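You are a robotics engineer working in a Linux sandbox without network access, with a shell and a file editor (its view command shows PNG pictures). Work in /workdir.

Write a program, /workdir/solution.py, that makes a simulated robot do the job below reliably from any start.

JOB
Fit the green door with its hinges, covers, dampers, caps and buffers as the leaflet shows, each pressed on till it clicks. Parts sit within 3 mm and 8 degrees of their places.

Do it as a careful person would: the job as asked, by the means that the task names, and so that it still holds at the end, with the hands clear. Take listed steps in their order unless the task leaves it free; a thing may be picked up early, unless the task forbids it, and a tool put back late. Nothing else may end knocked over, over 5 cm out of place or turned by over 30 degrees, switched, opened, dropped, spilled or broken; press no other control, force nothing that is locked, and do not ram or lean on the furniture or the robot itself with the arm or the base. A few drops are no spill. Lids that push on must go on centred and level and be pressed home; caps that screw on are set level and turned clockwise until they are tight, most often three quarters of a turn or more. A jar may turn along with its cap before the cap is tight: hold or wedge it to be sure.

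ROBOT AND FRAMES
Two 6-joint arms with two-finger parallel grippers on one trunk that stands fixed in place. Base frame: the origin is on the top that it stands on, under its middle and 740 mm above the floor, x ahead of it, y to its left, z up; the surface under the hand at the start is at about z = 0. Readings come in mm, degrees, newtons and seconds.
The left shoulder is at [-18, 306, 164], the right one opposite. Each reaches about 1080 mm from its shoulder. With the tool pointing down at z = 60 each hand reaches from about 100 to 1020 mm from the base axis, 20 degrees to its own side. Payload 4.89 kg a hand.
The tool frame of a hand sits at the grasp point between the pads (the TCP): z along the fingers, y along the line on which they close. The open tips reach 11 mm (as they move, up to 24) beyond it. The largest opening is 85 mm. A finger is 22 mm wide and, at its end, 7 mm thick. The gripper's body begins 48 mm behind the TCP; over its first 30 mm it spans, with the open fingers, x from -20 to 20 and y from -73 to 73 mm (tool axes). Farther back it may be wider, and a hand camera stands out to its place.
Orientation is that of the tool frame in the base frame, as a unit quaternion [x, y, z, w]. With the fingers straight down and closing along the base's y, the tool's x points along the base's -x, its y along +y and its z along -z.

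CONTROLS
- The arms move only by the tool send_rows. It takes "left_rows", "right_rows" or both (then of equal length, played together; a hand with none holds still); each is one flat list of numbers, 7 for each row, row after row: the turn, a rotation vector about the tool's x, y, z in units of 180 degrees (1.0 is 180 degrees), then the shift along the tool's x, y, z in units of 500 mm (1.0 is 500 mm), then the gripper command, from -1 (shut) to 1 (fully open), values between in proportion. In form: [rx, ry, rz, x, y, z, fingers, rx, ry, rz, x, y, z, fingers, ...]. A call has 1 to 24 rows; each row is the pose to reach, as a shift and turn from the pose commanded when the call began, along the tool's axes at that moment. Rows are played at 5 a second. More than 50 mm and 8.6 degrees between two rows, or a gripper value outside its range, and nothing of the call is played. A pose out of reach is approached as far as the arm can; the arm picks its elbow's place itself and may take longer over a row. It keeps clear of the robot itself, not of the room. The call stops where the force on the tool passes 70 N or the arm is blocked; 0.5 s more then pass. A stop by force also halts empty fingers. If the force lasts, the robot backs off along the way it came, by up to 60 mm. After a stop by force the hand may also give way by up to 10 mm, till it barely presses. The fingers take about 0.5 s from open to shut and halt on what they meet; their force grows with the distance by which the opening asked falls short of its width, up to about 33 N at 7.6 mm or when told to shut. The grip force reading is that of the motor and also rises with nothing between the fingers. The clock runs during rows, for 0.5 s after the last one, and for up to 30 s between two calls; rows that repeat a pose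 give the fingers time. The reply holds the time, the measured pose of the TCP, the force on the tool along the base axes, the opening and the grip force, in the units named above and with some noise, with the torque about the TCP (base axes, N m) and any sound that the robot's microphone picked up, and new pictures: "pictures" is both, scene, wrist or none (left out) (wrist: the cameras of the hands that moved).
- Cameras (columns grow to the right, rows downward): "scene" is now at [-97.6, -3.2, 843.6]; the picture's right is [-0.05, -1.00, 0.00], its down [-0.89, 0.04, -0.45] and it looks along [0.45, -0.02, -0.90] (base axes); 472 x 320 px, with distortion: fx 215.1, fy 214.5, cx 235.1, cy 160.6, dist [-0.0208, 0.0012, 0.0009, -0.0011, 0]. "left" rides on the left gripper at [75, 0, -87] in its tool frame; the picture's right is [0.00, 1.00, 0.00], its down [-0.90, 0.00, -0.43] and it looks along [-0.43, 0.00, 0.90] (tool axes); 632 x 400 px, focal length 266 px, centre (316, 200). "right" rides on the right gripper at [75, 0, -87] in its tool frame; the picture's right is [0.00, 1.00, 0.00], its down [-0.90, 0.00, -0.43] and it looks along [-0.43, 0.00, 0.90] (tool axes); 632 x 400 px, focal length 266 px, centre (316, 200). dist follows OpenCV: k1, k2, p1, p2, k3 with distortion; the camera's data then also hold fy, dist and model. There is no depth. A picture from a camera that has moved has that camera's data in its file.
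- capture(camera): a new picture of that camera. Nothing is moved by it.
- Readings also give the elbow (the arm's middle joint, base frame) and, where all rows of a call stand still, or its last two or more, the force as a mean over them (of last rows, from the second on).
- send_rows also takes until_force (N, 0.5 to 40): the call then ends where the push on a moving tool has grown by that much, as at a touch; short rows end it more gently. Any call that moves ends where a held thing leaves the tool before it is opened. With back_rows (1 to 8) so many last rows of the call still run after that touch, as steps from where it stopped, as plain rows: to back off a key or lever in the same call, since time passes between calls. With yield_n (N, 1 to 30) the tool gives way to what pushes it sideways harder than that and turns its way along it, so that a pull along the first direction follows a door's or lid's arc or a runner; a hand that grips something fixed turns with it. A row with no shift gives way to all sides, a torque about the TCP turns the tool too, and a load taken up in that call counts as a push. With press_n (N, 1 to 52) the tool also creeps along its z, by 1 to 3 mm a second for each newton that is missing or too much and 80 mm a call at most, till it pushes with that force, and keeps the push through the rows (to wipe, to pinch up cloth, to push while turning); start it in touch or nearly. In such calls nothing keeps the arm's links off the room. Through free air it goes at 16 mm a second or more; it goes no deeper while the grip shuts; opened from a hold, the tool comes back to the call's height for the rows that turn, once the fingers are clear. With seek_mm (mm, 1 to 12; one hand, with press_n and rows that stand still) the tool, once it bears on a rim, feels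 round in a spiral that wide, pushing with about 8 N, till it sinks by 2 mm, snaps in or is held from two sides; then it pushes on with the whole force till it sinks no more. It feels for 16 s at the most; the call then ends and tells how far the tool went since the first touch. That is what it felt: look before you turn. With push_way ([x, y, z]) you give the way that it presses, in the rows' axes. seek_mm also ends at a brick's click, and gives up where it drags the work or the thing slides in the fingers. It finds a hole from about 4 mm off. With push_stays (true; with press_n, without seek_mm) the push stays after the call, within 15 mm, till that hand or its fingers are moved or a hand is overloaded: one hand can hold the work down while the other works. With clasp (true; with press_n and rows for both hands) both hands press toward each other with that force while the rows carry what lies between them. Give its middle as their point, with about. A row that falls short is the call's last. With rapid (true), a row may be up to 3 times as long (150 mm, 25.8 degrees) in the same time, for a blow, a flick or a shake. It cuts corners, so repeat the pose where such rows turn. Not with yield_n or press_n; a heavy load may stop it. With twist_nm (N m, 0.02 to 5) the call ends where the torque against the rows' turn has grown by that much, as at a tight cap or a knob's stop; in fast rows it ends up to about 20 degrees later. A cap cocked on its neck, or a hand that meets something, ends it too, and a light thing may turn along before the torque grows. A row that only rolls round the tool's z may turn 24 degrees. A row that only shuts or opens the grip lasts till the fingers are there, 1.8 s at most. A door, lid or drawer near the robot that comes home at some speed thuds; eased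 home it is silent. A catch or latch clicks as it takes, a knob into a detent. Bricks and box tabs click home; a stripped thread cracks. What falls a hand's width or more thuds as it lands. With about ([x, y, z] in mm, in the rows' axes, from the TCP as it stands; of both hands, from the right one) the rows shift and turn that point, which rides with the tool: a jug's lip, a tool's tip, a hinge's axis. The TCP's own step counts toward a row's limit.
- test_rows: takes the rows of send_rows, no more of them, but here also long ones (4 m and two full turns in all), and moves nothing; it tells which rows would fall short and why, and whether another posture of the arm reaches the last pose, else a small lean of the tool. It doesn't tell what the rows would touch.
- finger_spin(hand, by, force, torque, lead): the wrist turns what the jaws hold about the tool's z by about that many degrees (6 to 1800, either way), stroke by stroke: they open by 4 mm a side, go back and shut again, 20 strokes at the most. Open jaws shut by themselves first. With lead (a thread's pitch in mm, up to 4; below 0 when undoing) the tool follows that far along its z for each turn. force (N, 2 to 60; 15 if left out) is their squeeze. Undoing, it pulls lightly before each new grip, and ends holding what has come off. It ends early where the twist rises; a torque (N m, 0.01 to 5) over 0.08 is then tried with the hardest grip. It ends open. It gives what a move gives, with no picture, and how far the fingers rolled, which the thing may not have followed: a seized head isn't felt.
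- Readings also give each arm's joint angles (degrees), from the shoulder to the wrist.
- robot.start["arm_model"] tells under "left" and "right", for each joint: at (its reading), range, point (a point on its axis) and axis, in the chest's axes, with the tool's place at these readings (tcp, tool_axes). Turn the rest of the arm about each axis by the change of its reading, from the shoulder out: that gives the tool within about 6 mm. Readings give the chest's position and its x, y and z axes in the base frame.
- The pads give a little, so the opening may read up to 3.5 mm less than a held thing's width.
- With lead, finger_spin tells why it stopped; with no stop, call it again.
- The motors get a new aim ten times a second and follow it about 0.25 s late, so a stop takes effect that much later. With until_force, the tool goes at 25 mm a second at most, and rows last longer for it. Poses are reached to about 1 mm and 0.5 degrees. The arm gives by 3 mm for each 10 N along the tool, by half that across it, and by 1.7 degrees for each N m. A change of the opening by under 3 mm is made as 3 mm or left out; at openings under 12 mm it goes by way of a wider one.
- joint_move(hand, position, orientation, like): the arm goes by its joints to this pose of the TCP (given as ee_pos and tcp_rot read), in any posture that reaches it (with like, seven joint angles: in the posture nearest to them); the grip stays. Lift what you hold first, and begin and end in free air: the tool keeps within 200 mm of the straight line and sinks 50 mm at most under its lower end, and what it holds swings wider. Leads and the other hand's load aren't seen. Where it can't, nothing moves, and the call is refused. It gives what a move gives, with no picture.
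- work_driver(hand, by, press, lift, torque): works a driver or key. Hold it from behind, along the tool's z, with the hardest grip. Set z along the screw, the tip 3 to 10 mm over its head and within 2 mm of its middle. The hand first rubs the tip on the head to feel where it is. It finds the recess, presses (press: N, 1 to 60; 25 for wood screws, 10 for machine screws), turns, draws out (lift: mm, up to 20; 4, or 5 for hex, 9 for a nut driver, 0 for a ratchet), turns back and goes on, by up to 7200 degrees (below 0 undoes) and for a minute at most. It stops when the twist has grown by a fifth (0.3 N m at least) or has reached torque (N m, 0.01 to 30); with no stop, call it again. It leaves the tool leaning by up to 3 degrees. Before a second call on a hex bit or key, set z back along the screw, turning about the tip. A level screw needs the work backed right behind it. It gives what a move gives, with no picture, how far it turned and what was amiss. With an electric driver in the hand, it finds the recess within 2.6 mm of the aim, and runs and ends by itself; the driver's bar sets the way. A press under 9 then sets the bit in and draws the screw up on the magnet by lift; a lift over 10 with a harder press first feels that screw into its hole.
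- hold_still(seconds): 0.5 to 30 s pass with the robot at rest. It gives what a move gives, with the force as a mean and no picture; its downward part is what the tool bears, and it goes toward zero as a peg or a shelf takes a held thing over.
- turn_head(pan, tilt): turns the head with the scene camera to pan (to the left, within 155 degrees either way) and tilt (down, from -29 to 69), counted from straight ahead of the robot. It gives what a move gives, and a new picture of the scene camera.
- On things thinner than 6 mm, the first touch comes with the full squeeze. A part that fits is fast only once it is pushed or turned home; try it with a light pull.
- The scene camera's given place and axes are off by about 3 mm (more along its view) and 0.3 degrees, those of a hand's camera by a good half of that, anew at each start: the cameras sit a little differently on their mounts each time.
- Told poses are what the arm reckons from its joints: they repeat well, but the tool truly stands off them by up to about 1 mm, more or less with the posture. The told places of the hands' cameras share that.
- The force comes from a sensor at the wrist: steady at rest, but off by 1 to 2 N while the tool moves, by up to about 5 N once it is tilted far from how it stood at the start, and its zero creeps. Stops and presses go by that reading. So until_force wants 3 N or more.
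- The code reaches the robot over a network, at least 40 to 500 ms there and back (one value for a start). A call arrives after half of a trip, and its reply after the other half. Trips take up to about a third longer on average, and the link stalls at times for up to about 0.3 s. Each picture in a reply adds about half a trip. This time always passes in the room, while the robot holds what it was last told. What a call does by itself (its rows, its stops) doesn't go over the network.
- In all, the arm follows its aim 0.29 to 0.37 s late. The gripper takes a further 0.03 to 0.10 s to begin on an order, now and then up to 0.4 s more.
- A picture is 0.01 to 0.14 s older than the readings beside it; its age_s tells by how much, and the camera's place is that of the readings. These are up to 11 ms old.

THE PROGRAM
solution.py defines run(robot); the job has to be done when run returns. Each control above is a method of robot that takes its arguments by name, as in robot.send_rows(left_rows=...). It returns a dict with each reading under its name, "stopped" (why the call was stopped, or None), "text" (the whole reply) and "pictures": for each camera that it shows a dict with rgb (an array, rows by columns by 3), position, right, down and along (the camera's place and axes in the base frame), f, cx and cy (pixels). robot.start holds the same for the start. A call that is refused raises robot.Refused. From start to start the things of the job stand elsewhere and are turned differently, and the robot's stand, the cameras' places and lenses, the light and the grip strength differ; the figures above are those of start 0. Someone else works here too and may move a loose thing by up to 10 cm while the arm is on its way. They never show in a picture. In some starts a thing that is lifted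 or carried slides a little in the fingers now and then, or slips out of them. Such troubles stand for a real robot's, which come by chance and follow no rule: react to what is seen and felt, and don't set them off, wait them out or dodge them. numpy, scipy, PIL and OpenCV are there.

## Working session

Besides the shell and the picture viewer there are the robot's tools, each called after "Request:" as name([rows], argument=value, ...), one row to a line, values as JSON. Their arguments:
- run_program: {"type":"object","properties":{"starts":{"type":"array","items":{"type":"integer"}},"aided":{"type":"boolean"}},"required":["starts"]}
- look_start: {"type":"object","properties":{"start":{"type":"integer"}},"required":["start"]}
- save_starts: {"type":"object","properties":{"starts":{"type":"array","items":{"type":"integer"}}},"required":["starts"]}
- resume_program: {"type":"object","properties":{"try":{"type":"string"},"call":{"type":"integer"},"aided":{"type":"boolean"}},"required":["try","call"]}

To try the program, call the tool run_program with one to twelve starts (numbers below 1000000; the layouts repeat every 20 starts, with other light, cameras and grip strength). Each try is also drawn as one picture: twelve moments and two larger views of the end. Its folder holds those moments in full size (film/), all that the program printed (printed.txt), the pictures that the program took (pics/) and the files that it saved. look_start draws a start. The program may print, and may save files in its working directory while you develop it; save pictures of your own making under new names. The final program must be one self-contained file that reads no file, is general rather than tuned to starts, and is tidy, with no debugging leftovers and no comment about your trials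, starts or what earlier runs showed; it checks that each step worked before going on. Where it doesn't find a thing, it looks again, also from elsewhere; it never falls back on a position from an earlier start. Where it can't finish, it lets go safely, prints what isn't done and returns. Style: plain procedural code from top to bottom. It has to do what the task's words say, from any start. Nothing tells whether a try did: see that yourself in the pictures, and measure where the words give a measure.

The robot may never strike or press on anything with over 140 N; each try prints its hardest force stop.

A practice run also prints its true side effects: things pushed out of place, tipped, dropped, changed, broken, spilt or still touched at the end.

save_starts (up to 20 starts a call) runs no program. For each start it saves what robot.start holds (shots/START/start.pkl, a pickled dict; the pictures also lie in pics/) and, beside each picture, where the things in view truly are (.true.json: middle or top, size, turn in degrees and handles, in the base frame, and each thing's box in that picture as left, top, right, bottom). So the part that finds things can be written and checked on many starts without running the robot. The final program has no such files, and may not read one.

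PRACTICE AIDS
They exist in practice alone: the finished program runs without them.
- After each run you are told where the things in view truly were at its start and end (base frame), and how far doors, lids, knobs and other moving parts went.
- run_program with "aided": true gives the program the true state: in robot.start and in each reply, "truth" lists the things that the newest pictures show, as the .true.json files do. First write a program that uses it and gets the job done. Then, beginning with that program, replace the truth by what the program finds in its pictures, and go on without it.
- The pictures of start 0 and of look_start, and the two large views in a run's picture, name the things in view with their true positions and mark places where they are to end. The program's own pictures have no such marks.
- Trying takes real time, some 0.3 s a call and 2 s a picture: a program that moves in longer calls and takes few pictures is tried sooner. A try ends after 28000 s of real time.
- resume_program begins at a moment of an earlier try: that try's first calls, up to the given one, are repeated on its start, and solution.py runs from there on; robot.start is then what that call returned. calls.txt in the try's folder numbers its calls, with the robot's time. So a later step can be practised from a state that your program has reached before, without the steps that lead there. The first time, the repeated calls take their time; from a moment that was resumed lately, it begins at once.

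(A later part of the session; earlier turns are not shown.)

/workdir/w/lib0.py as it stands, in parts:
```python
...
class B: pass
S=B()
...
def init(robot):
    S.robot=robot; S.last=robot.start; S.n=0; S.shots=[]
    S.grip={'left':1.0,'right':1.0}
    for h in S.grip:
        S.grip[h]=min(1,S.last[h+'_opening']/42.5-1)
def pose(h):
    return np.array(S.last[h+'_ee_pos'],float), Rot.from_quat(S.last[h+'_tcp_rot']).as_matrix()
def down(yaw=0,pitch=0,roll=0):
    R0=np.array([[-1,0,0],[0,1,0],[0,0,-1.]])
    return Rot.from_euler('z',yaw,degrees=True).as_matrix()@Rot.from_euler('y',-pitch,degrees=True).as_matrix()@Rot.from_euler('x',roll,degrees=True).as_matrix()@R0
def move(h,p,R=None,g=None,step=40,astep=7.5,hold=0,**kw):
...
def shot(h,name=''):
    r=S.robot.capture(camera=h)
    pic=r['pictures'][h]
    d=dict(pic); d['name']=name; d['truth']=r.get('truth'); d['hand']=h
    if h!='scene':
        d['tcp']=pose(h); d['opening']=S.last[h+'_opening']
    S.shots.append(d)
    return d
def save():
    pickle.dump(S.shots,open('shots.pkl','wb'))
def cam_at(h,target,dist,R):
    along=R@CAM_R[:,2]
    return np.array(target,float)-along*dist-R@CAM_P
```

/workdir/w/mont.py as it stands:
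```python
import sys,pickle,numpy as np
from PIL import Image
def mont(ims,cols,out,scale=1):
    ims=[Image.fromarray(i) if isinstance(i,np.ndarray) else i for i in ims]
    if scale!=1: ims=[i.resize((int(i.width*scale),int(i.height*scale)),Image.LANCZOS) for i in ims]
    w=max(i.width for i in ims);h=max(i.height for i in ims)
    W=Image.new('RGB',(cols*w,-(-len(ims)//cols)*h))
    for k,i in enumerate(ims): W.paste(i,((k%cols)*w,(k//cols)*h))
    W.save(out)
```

View /workdir/w/a.png

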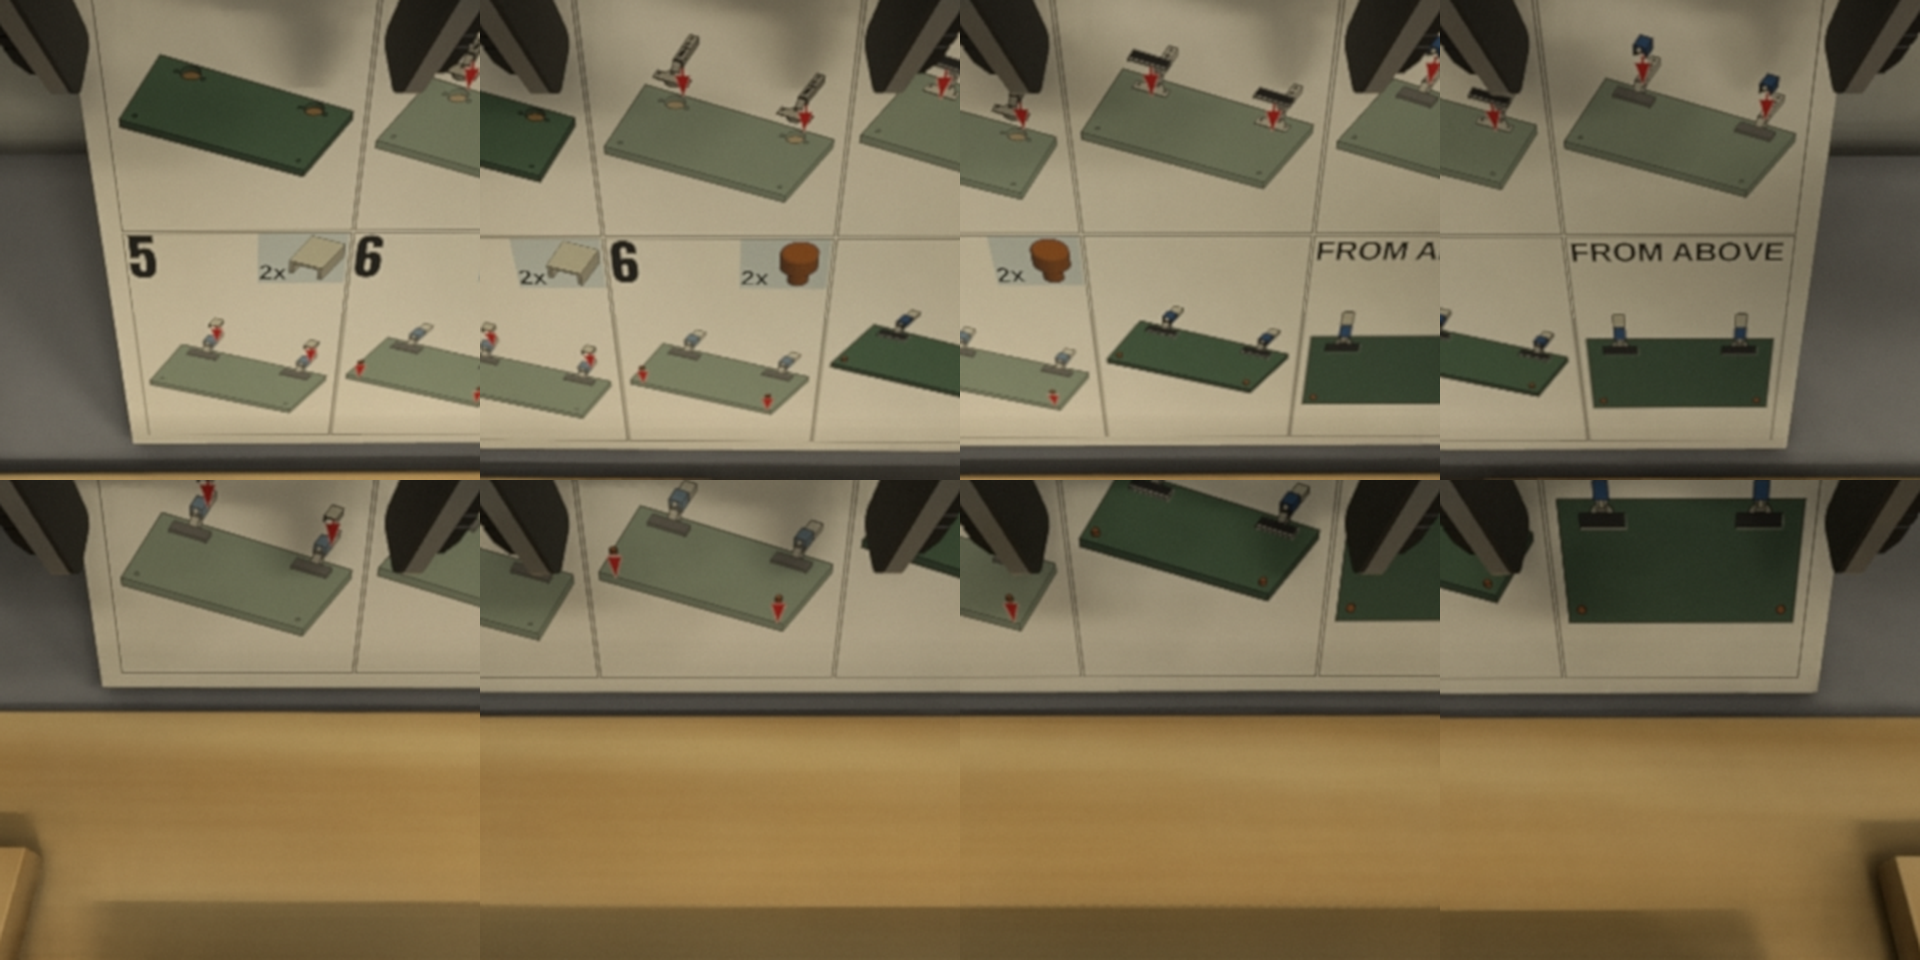

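View /workdir/w/b.png

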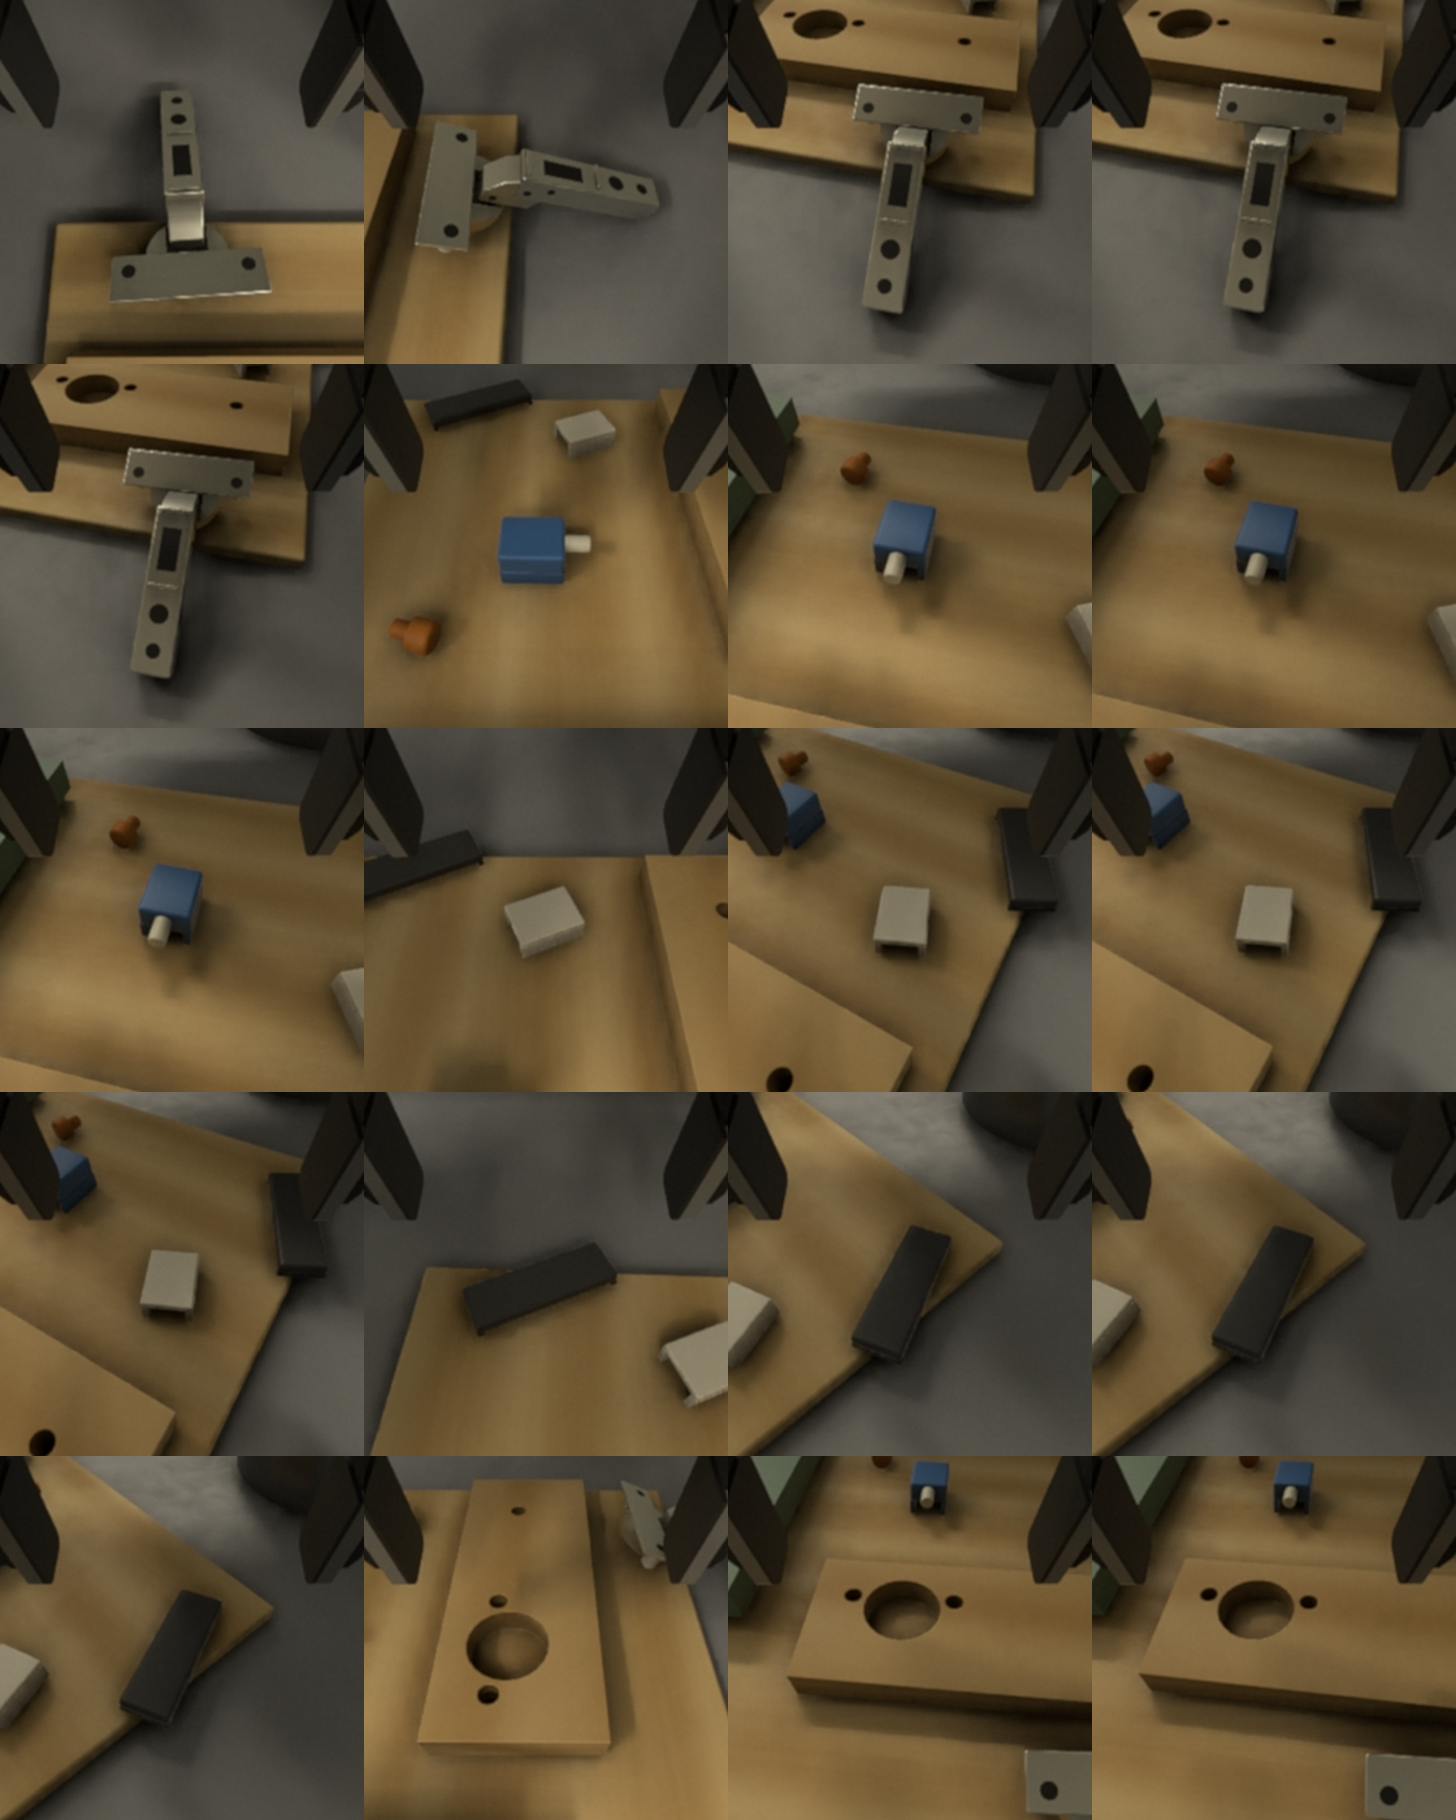

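```bash
cd /workdir
cat > w/kin.py <<'E'
import numpy as np, pickle, math
from scipy.spatial.transform import Rotation as Rot
SIDE={'left':1,'right':-1}
def rx(a): c,s=math.cos(math.radians(a)),math.sin(math.radians(a)); return np.array([[1,0,0],[0,c,-s],[0,s,c]])
def ry(a): c,s=math.cos(math.radians(a)),math.sin(math.radians(a)); return np.array([[c,0,s],[0,1,0],[-s,0,c]])
def rz(a): c,s=math.cos(math.radians(a)),math.sin(math.radians(a)); return np.array([[c,-s,0],[s,c,0],[0,0,1]])
DOWN=np.diag([-1.,1,-1]); MIR=np.diag([1.,-1,1])
BASE=np.array([60.,420,164]); UP,FORE,OFF,WR,TOOL=425.,392.,134.,100.,242.
LIM=np.array([[-170,170],[-95,112],[2,164],[-66,273],[-170,170],[-175,175.]])
def fk(h,q):
    A=rz(-q[0]); B=A@ry(q[1]); C=B@ry(q[2]); D=C@ry(-q[3]); R=D@rx(q[4]-90)@rz(q[5])@DOWN
    p=BASE+B[:,2]*UP+C[:,2]*FORE-A[:,1]*OFF+D[:,0]*WR+R[:,2]*TOOL
    return (p,R) if h=='left' else (MIR@p,MIR@R@MIR)
def ik(h,p,R,flip=1):
    if h=='right': p,R=MIR@p,MIR@R@MIR
    w=p-R[:,2]*TOOL-BASE
    r=math.hypot(w[0],w[1])
    if r<OFF+5: return None
    q1=-math.degrees(math.atan2(w[1],w[0])+math.asin(OFF/r))
    A=rz(-q1); M=A.T@R@DOWN; w=A.T@w
    t=math.degrees(math.asin(-M[1,2])); pit=math.degrees(math.atan2(M[0,2],M[2,2])); q6=math.degrees(math.atan2(M[1,0],M[1,1]))
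    q5=t+90
    v=w-ry(pit)[:,0]*WR
    c=(v[0]**2+v[2]**2-UP**2-FORE**2)/(2*UP*FORE)
    if abs(c)>1: return None
    q3=math.degrees(math.acos(c))
    q2=math.degrees(math.atan2(v[0],v[2])-math.atan2(FORE*math.sin(math.radians(q3)),UP+FORE*c))
    return np.array([q1,q2,q3,q2+q3-pit,q5,q6])
if __name__=='__main__':
    for s in range(0,20,4):
        st=pickle.load(open(f'/workdir/shots/{s}/start.pkl','rb'))
        for h in SIDE:
            q=np.delete(st[h+'_joint angles'],2)
            p,R=fk(h,q); R0=Rot.from_quat(st[h+'_tcp_rot']).as_matrix()
            pc=st['pictures'][h]
            print(np.round(p-st[h+'_ee_pos'],1),np.round(Rot.from_matrix(R.T@R0).magnitude()*57.3,2),np.round(ik(h,np.array(st[h+'_ee_pos']),R0)-q,1), np.round(R0.T@(pc['position']-st[h+'_ee_pos']),1),pc['f'],pc['cx'],pc['cy'],pc.get('dist'), np.round(R0.T@pc['along'],3))
    for i in range(3):
        q=np.array([20,10,100,110,90,0])+np.random.randn(6)*20
        for h in SIDE: print(np.abs(ik(h,*fk(h,q))-q).max())
E
python3 w/kin.py; python3 - <<'E'
import pickle
for s in range(20):
    st=pickle.load(open(f'/workdir/shots/{s}/start.pkl','rb'))
    print(s,[(c,p['f'],p['cx'],p['cy'],p['rgb'].shape[:2],'dist' in p) for c,p in st['pictures'].items()], st['arm_model']['left']['point'][0], st['pictures']['scene']['position'])
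E
```

```text
[0.2 0.  0.6] 0.11 [-0.   0.   0.  -0.  -0.1 -0. ] [ 74.6   0.1 -86.3] 266.5 316.0 200.0 None [-0.431 -0.001  0.902]
[-0.3 -0.   0.2] 0.0 [0. 0. 0. 0. 0. 0.] [ 75.   -0.3 -86.9] 266.5 316.0 200.0 None [-0.43  -0.002  0.903]
[-0.3 -0.6  0.6] 0.15 [-0.1  0.   0.  -0.   0.   0. ] [ 74.8  -0.4 -86.5] 266.5 316.0 200.0 None [-0.431 -0.001  0.902]
[-0.4  0.2 -0.1] 0.01 [ 0.   0.1 -0.1 -0.   0.  -0. ] [ 75.6  -0.2 -87. ] 266.5 316.0 200.0 None [-0.431 -0.001  0.902]
[0.3 0.1 0.6] 0.01 [ 0.  -0.   0.1  0.1  0.   0. ] [ 75.3  -0.6 -86.8] 266.5 316.0 200.0 None [-0.431  0.002  0.902]
[ 0.2 -0.5  0. ] 0.05 [ 0.1 -0.1  0.1  0.1  0.   0.1] [ 75.1   0.2 -86.9] 266.5 316.0 200.0 None [-0.431  0.003  0.902]
[-0.2  0.  -0.3] 0.0 [-0.   0.  -0.1 -0.   0.  -0. ] [ 74.8  -0.2 -86.7] 266.5 316.0 200.0 None [-0.431 -0.001  0.902]
[-0.3  0.1 -0.5] 0.06 [ 0.   0.  -0.1  0.  -0.  -0. ] [ 75.6   0.1 -86.6] 266.5 316.0 200.0 None [-0.431 -0.001  0.902]
[-0.3 -0.8 -0.1] 0.11 [-0.1 -0.  -0.  -0.   0.   0. ] [ 75.5   0.5 -86.5] 266.5 316.0 200.0 None [-0.431  0.     0.902]
[ 0.1 -0.2 -0.1] 0.02 [ 0. -0. -0. -0. -0.  0.] [ 74.1   0.1 -86.8] 266.5 316.0 200.0 None [-0.431  0.001  0.902]
1.4210854715202004e-14
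1.4210854715202004e-14
2.842170943040401e-14
2.842170943040401e-14
1.4210854715202004e-14
1.4210854715202004e-14
0 [('scene', 215.1, 235.1, 160.6, (320, 472), True), ('right', 266.5, 316.0, 200.0, (400, 632), False), ('left', 266.5, 316.0, 200.0, (400, 632), False)] [60.0, 420.0, 0.0] [-97.6  -3.2 843.6]
1 [('scene', 212.9, 235.1, 160.6, (320, 472), True), ('right', 266.5, 316.0, 200.0, (400, 632), False), ('left', 266.5, 316.0, 200.0, (400, 632), False)] [60.0, 420.0, 0.0] [-100.2    6.9  841.5]
2 [('scene', 211.3, 235.1, 160.6, (320, 472), True), ('right', 266.5, 316.0, 200.0, (400, 632), False), ('left', 266.5, 316.0, 200.0, (400, 632), False)] [60.0, 420.0, 0.0] [-95.8   5.7 845.3]
3 [('scene', 226.3, 235.1, 160.6, (320, 472), True), ('right', 266.5, 316.0, 200.0, (400, 632), False), ('left', 266.5, 316.0, 200.0, (400, 632), False)] [60.0, 420.0, 0.0] [-94.9   7.  846.3]
4 [('scene', 204.8, 235.1, 160.6, (320, 472), True), ('right', 266.5, 316.0, 200.0, (400, 632), False), ('left', 266.5, 316.0, 200.0, (400, 632), False)] [60.0, 420.0, 0.0] [-97.7  12.6 844.6]
5 [('scene', 244.6, 235.1, 160.6, (320, 472), True), ('right', 266.5, 316.0, 200.0, (400, 632), False), ('left', 266.5, 316.0, 200.0, (400, 632), False)] [60.0, 420.0, 0.0] [-96.6  11.5 845.4]
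6 [('scene', 232.5, 235.1, 160.6, (320, 472), True), ('right', 266.5, 316.0, 200.0, (400, 632), False), ('left', 266.5, 316.0, 200.0, (400, 632), False)] [60.0, 420.0, 0.0] [-94.6  24.  850.8]
7 [('scene', 244.4, 235.1, 160.6, (320, 472), True), ('right', 266.5, 316.0, 200.0, (400, 632), False), ('left', 266.5, 316.0, 200.0, (400, 632), False)] [60.0, 420.0, 0.0] [-98.1  -6.8 843.3]
8 [('scene', 228.8, 235.1, 160.6, (320, 472), True), ('right', 266.5, 316.0, 200.0, (400, 632), False), ('left', 266.5, 316.0, 200.0, (400, 632), False)] [60.0, 420.0, 0.0] [-104.4   15.2  839.5]
9 [('scene', 225.8, 235.1, 160.6, (320, 472), True), ('right', 266.5, 316.0, 200.0, (400, 632), False), ('left', 266.5, 316.0, 200.0, (400, 632), False)] [60.0, 420.0, 0.0] [-95.9   0.9 845. ]
10 [('scene', 224.7, 235.1, 160.6, (320, 472), True), ('right', 266.5, 316.0, 200.0, (400, 632), False), ('left', 266.5, 316.0, 200.0, (400, 632), False)] [60.0, 420.0, 0.0] [-1.014e+02 -2.000e-01  8.402e+02]
11 [('scene', 198.2, 235.1, 160.6, (320, 472), True), ('right', 266.5, 316.0, 200.0, (400, 632), False), ('left', 266.5, 316.0, 200.0, (400, 632), False)] [60.0, 420.0, 0.0] [-101.9   -2.6  839.8]
12 [('scene', 200.6, 235.1, 160.6, (320, 472), True), ('right', 266.5, 316.0, 200.0, (400, 632), False), ('left', 266.5, 316.0, 200.0, (400, 632), False)] [60.0, 420.0, 0.0] [-95.7  12.1 846.3]
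13 [('scene', 211.9, 235.1, 160.6, (320, 472), True), ('right', 266.5, 316.0, 200.0, (400, 632), False), ('left', 266.5, 316.0, 200.0, (400, 632), False)] [60.0, 420.0, 0.0] [-96.5   0.9 844.5]
14 [('scene', 189.0, 235.1, 160.6, (320, 472), True), ('right', 266.5, 316.0, 200.0, (400, 632), False), ('left', 266.5, 316.0, 200.0, (400, 632), False)] [60.0, 420.0, 0.0] [-91.5   4.2 849.6]
15 [('scene', 208.5, 235.1, 160.6, (320, 472), True), ('right', 266.5, 316.0, 200.0, (400, 632), False), ('left', 266.5, 316.0, 200.0, (400, 632), False)] [60.0, 420.0, 0.0] [-95.5   9.1 846.1]
16 [('scene', 203.3, 235.1, 160.6, (320, 472), True), ('right', 266.5, 316.0, 200.0, (400, 632), False), ('left', 266.5, 316.0, 200.0, (400, 632), False)] [60.0, 420.0, 0.0] [-94.8  26.7 851.7]
17 [('scene', 211.6, 235.1, 160.6, (320, 472), True), ('right', 266.5, 316.0, 200.0, (400, 632), False), ('left', 266.5, 316.0, 200.0, (400, 632), False)] [60.0, 420.0, 0.0] [-97.6   4.5 843.6]
18 [('scene', 209.3, 235.1, 160.6, (320, 472), True), ('right', 266.5, 316.0, 200.0, (400, 632), False), ('left', 266.5, 316.0, 200.0, (400, 632), False)] [60.0, 420.0, 0.0] [-94.5   7.3 846.8]
19 [('scene', 219.0, 235.1, 160.6, (320, 472), True), ('right', 266.5, 316.0, 200.0, (400, 632), False), ('left', 266.5, 316.0, 200.0, (400, 632), False)] [60.0, 420.0, 0.0] [-94.2  12.9 848. ]
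```

View /workdir/runs/004_start3/film.png

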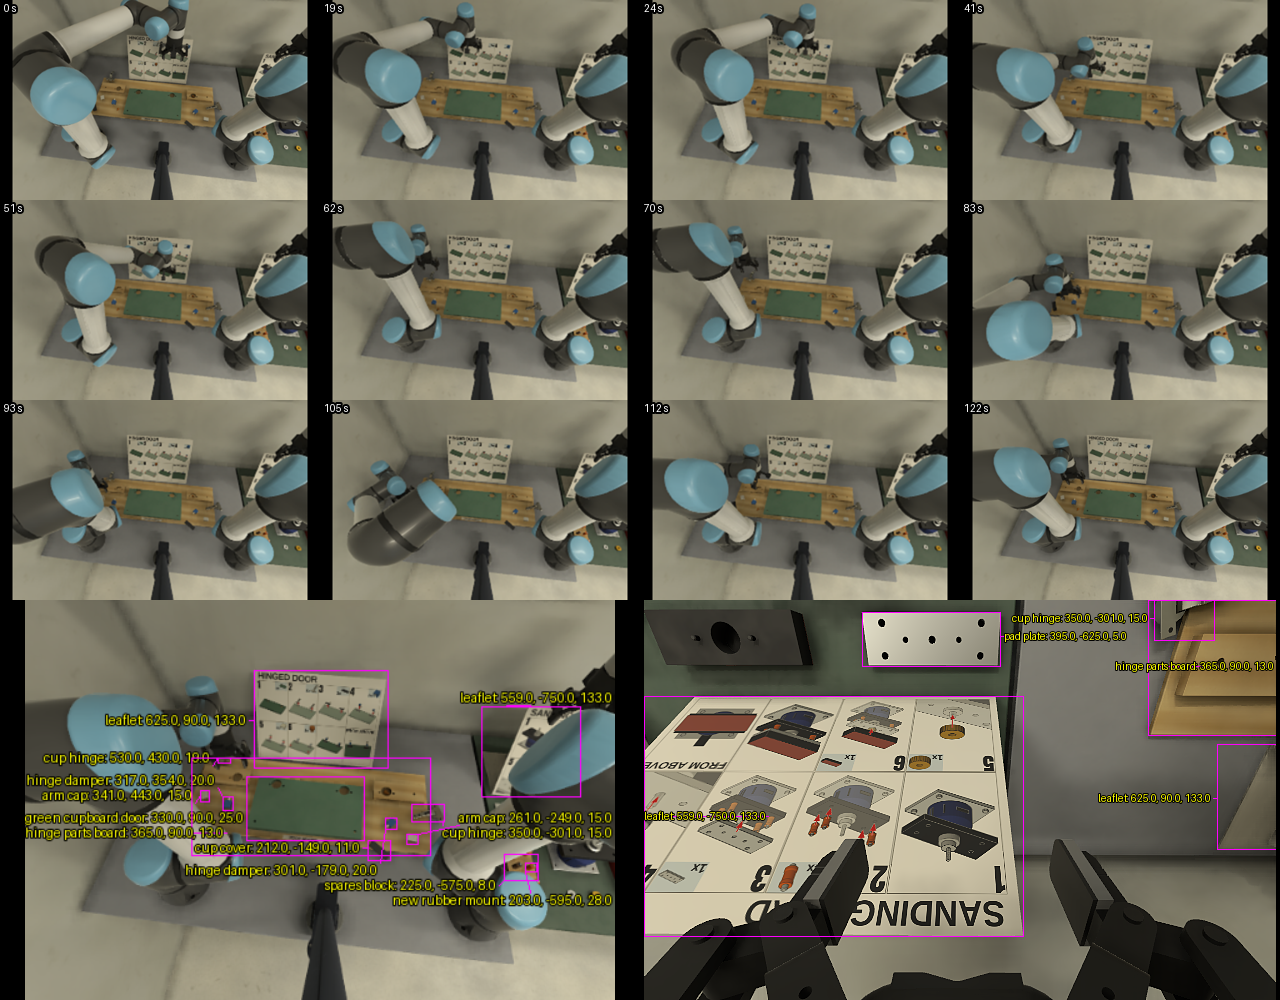

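```bash
cd /workdir/w; python3 -c "
from mont import *
ims=[]
for s in range(20):
    st=pickle.load(open(f'/workdir/shots/{s}/start.pkl','rb'))
    ims.append(st['pictures']['left']['rgb'][0:320,0:380].copy())
mont(ims,5,'a.png')"
```

```text
(no output)
```

View /workdir/w/a.png

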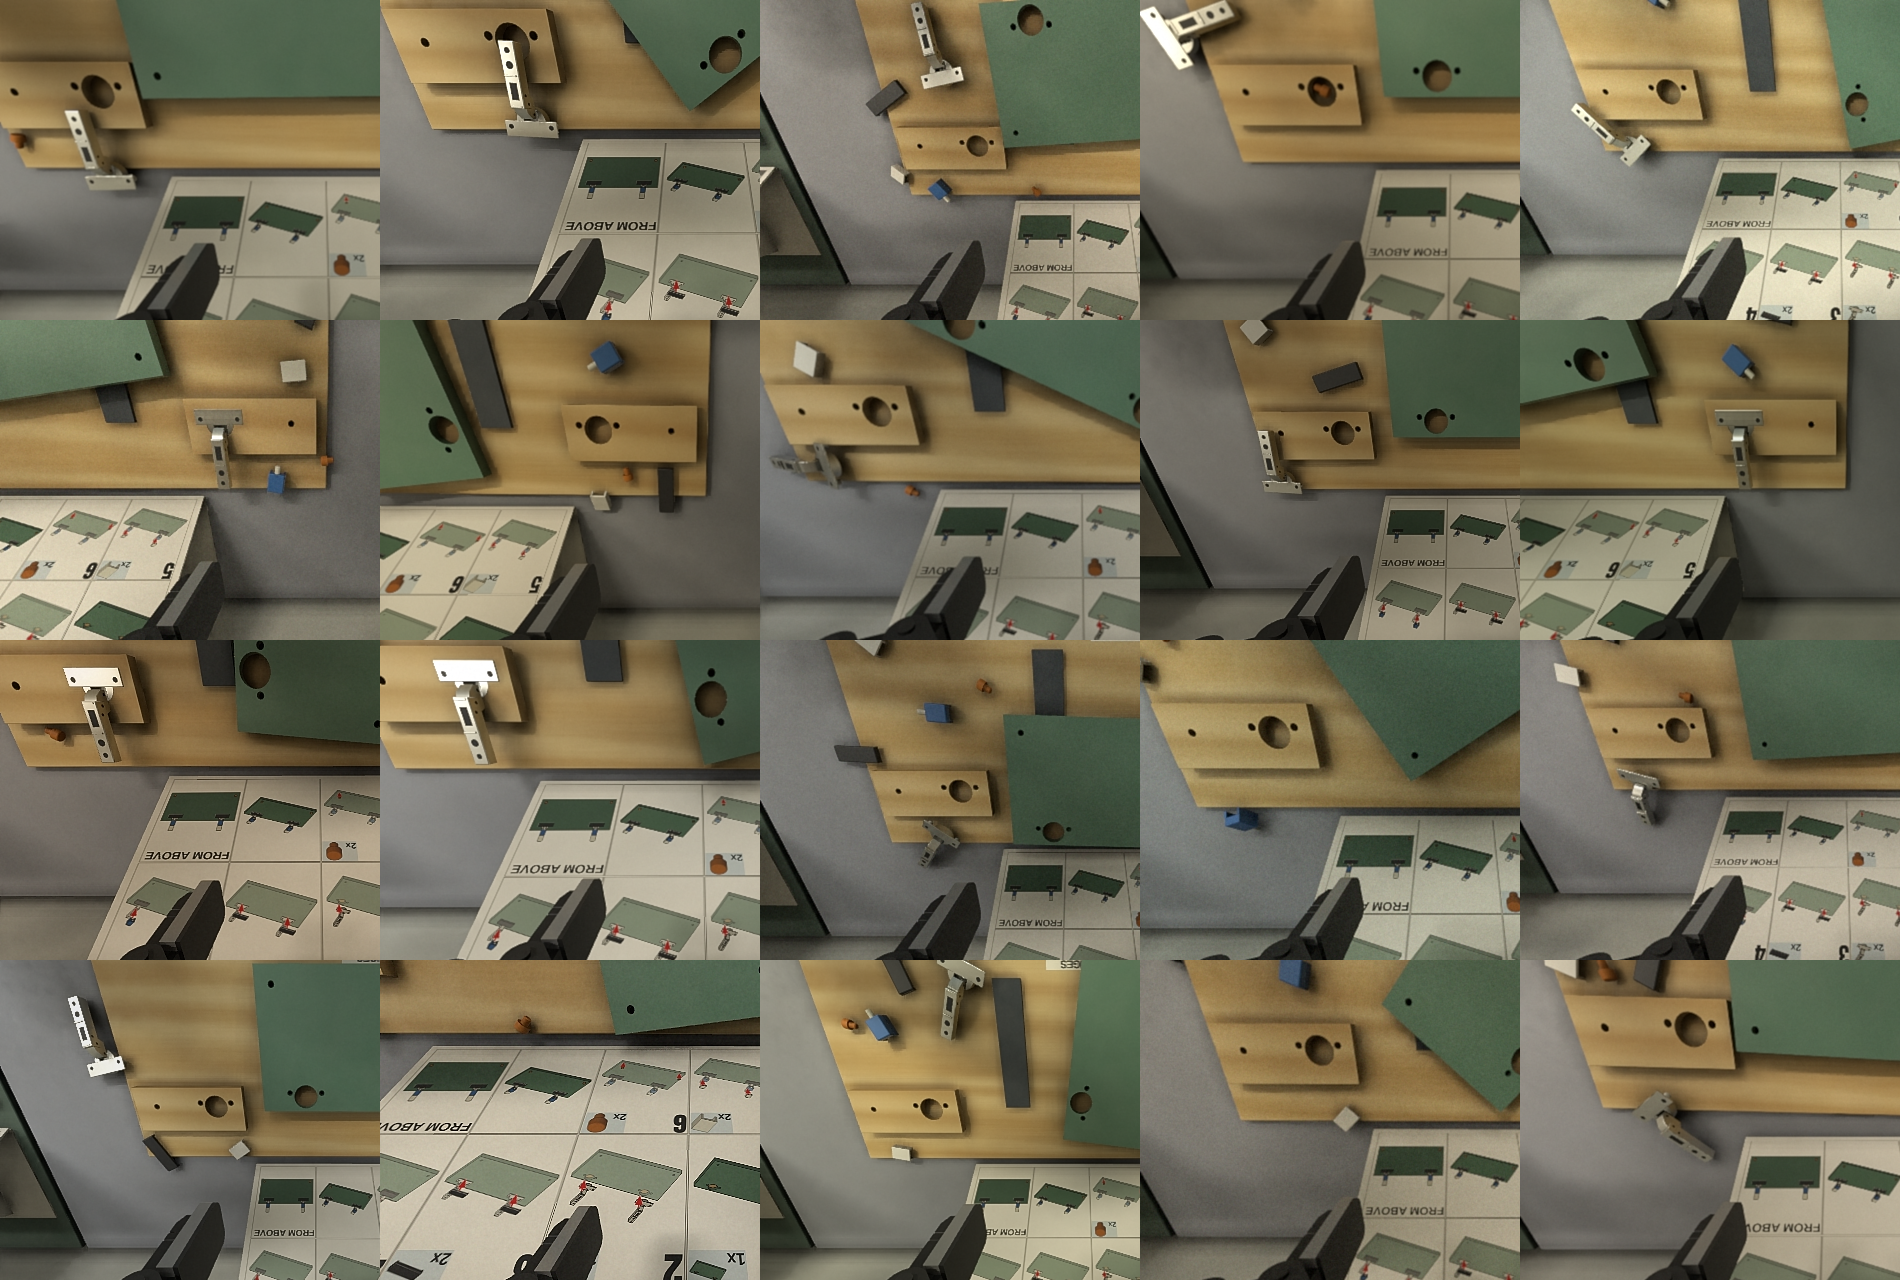

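```bash
cd /workdir; sed '/^if __name__/,$d' w/kin.py > w/k.py; cat w/k.py w/lib0.py > w/lib1.py; cat >> w/lib1.py <<'E'
def joints(h): return np.delete(S.last[h+'_joint angles'],2)
def okq(q): return q is not None and np.all(q>LIM[:,0]+3) and np.all(q<LIM[:,1]-3)
def play(h,poses,g=None,**kw):
    if g is not None: S.grip[h]=g
    i=0
    while i<len(poses):
        p0,R0=pose(h); rows=[]
        for p,R in poses[i:i+24]:
            rv=Rot.from_matrix(R0.T@R).as_rotvec(degrees=True)
            if np.linalg.norm(rv)>160: break
            rows+=list(rv/180)+list(R0.T@(p-p0)/500)+[S.grip[h]]; i+=1
        S.last=S.robot.send_rows(**{h+'_rows':[float(x) for x in rows]},**kw)
        if S.last['stopped']: print('STOP',S.last['stopped']); return
def goto(h,p,R,minz=0,g=None):
    p=np.array(p,float)
    q1=ik(h,p,R)
    if not okq(q1): print('no ik',p,q1); return False
    q0=ik(h,*pose(h))
    n=1
    while True:
        P=[fk(h,q0+(q1-q0)*i/n) for i in range(n+1)]
        if all(np.linalg.norm(a[0]-b[0])<42 and Rot.from_matrix(a[1].T@b[1]).magnitude()<0.13 for a,b in zip(P,P[1:])): break
        n+=1
    play(h,P[1:]+[P[-1]],g)
    return True
def view(h,name,t,dist,yaw,pitch,minz=60):
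    R=down(yaw,pitch); p=cam_at(h,t,dist,R)
    while p[2]<minz: dist+=3; p=cam_at(h,t,dist,R)
    q=ik(h,p,R)
    if not okq(q): print('skip',name,yaw,pitch); return
    if abs(q[5]-joints(h)[5])>100 or np.linalg.norm(p-pose(h)[0])>120:
        move(h,pose(h)[0]+[0,0,50]); goto(h,p+[0,0,50],R)
    goto(h,p,R); shot(h,name)
E
cat w/lib1.py > solution.py; cat >> solution.py <<'E'
def run(robot):
    init(robot)
    h='left'
    goto(h,[400,380,200],down(0,0))
    for name,t,mz in (('hinge',[453,348,35],85),('cap',[359,447,15],55),('cover',[280,472,13],55),('damper',[496,418,20],75),('buffer',[471,491,16],60)):
        for yaw,pitch in ((0,-25),(0,20),(45,15),(90,-25),(90,30),(-45,15),(-90,25),(-135,15),(-180,-25),(-180,20)):
            view(h,name,t,135,yaw,pitch,mz)
    for yaw,pitch in ((0,-25),(-90,-25),(-170,-25),(90,-25)):
        view(h,'door',[293,101,34],260,yaw,pitch)
    for t in ([235,-15,34],[205,205,34],[395,-55,34],[355,275,34]):
      for yaw,pitch in ((0,-25),(-170,-10)):
        view(h,'hole',t,135,yaw,pitch,80)
    goto(h,[400,0,300],down(0,0))
    for yaw,pitch in ((90,50),(120,60),(60,60)):
        goto('right',[400,-260,330],down(yaw,pitch)); shot('right','robot')
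    for pan,tilt in ((0,45),(50,50),(-50,50),(0,69)):
        r=robot.turn_head(pan=pan,tilt=tilt); d=dict(r['pictures']['scene']); d['name']='room'; S.shots.append(d)
    save()
E
```

```text
(no output)
```

Request:
run_program(starts=[5], aided=true)

```text
start 5: the program ran to its end; ended at 389 s after 191 calls; force stops 0; side effects: none; picture: runs/005_start5/film.png
truly, at the start (base frame, mm): green cupboard door middle [293.0, 101.0, 25.0], turned 97.0 degrees; cup hinge middle [453.0, 348.0, 32.0], turned -90.0 degrees; cup hinge middle [453.0, -168.0, 32.0], turned -90.0 degrees; cup cover middle [280.0, 472.0, 13.0], turned 159.0 degrees; cup cover middle [501.0, -310.0, 11.0], turned 148.0 degrees; hinge damper middle [496.0, 418.0, 20.0], turned -99.0 degrees; hinge damper middle [364.0, -218.0, 20.0], turned 66.0 degrees; arm cap middle [359.0, 447.0, 15.0], turned -175.0 degrees; arm cap middle [344.0, -285.0, 15.0], turned -132.0 degrees; door buffer middle [471.0, 491.0, 16.0], turned -10.0 degrees; door buffer middle [257.0, -167.0, 16.0], turned 130.0 degrees; cracked rubber mount middle [292.0, -555.0, 28.0], turned -90.0 degrees; cracked rubber mount middle [247.0, -555.0, 28.0], turned -90.0 degrees; new rubber mount middle [292.0, -595.0, 28.0], turned -90.0 degrees; new rubber mount middle [247.0, -595.0, 28.0], turned -90.0 degrees; cracked rubber mount middle [202.0, -555.0, 28.0], turned -90.0 degrees
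truly, at the end (base frame, mm): green cupboard door middle [293.0, 101.0, 25.0], turned 97.0 degrees; cup hinge middle [453.0, 348.0, 32.0], turned -90.0 degrees; cup hinge middle [453.0, -168.0, 32.0], turned -90.0 degrees; cup cover middle [280.0, 472.0, 13.0], turned 159.0 degrees; cup cover middle [501.0, -310.0, 11.0], turned 148.0 degrees; hinge damper middle [496.0, 418.0, 20.0], turned -99.0 degrees; hinge damper middle [364.0, -218.0, 20.0], turned 66.0 degrees; arm cap middle [359.0, 447.0, 15.0], turned -175.0 degrees; arm cap middle [344.0, -285.0, 15.0], turned -132.0 degrees; hinge parts board middle [365.0, 90.0, 13.0], turned -90.0 degrees; leaflet middle [625.0, 90.0, 133.0], turned -90.0 degrees; cracked rubber mount middle [292.0, -555.0, 28.0], turned -90.0 degrees; cracked rubber mount middle [247.0, -555.0, 28.0], turned -90.0 degrees
skip hinge -180 20
skip cap 0 20
skip cap -180 -25
skip cover 0 20
skip cover 45 15
skip cover 90 30
skip cover -135 15
skip cover -180 -25
STOP stopped in row 10 (left hand): the arm was blocked (forearm on something outside); the commanded pose is now the measured one
```

```bash
cd /workdir/w; python3 -c "
from mont import *
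from k import *
s=pickle.load(open('../runs/005_start5/shots.pkl','rb'))
for i,d in enumerate(s):
    if 'tcp' in d and d['hand']=='left' and i>10: print(i,d['name'],np.round(ik('left',*d['tcp'])),end=' | ')
mont([d['rgb'][::-1,::-1][50:350,166:466].copy() for d in s if d['name']=='hinge'],3,'a.png',2)
mont([d['rgb'][::-1,::-1].copy() for d in s if d['name']=='robot']+[Image.fromarray(d['rgb']).resize((632,428)) for d in s if d['name']=='room'],3,'b.png',1)
"
```

```text
11 cap [-51.  -9. 143. 114.  75.  36.] | 12 cap [ -7.  -3. 151. 151. 120.  82.] | 13 cap [-45. -21. 155. 134.  75. -90.] | 14 cap [ -48.  -10.  145.  115.   74. -141.] | 15 cap [ -34.   -9.  142.  119.   87. -169.] | 16 cap [-24.  -2. 137. 116.  98. 157.] | 17 cover [-31.  -6. 140. 113. 102. -28.] | 18 cover [-68. -19. 149. 107.  81.  20.] | 19 cover [-69. -43. 150.  95.  78. -70.] | 20 cover [-69. -43. 150.  95.  78. -71.] | 21 cover [-36. -15. 147. 115. 101. 146.] | 22 damper [-13.  19. 106. 101.  95. -12.] | 23 damper [-23.  -2. 146. 163.  82. -21.] | 24 damper [-12.   2. 138. 153.  98.  32.] | 25 damper [-34.   7. 126. 118.  69.  54.] | 26 damper [  2.  11. 127. 137. 120.  92.] | 27 damper [-27.  -0. 137. 141.  76. -72.] | 28 damper [ -33.    6.  127.  119.   69. -126.] | 29 damper [ -21.   10.  120.  115.   84. -157.] | 30 damper [-26.  -4. 151. 170.  79. 156.] | 31 damper [-14.  15. 113. 108.  95. 166.] | 32 buffer [-22.  18. 111. 106.  99. -20.] | 33 buffer [-36.  -1. 147. 163.  78. -34.] | 34 buffer [-26.   2. 142. 159.  95.  19.] | 35 buffer [-40.   7. 128. 121.  74.  43.] | 36 buffer [-10.   9. 136. 151. 119.  78.] | 37 buffer [-37.   1. 139. 142.  75. -82.] | 38 buffer [ -41.    7.  128.  118.   71. -134.] | 39 buffer [ -31.    9.  124.  117.   86. -167.] | 40 buffer [-42.  -5. 155. 169.  74.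 141.] | 41 buffer [-24.  13. 119. 113.  98. 157.] | 42 door [ 25.   1. 111.  89.  79.  23.] | 43 door [ 47.   4. 109.  94. 107. -40.] | 44 door [  51.  -15.  134.  133.  112. -121.] | 45 door [ 12. -27. 140. 118.  66. 104.] | 46 hole [ 40.  15. 113. 108.  74.  37.] | 47 hole [  58.    8.  126.  137.   99. -112.] | 48 hole [ 15. -11. 138. 103.  84.  14.] | 49 hole [  35.  -32.  155.  130.   97. -135.] | 50 hole [34. 31. 88. 98. 76. 31.] | 51 hole [  47.   20.  110.  135.   98. -124.] | 52 hole [  1.   5. 124. 103.  89.   1.] | 53 hole [   5.  -20.  151.  141.   92. -165.] | 
```

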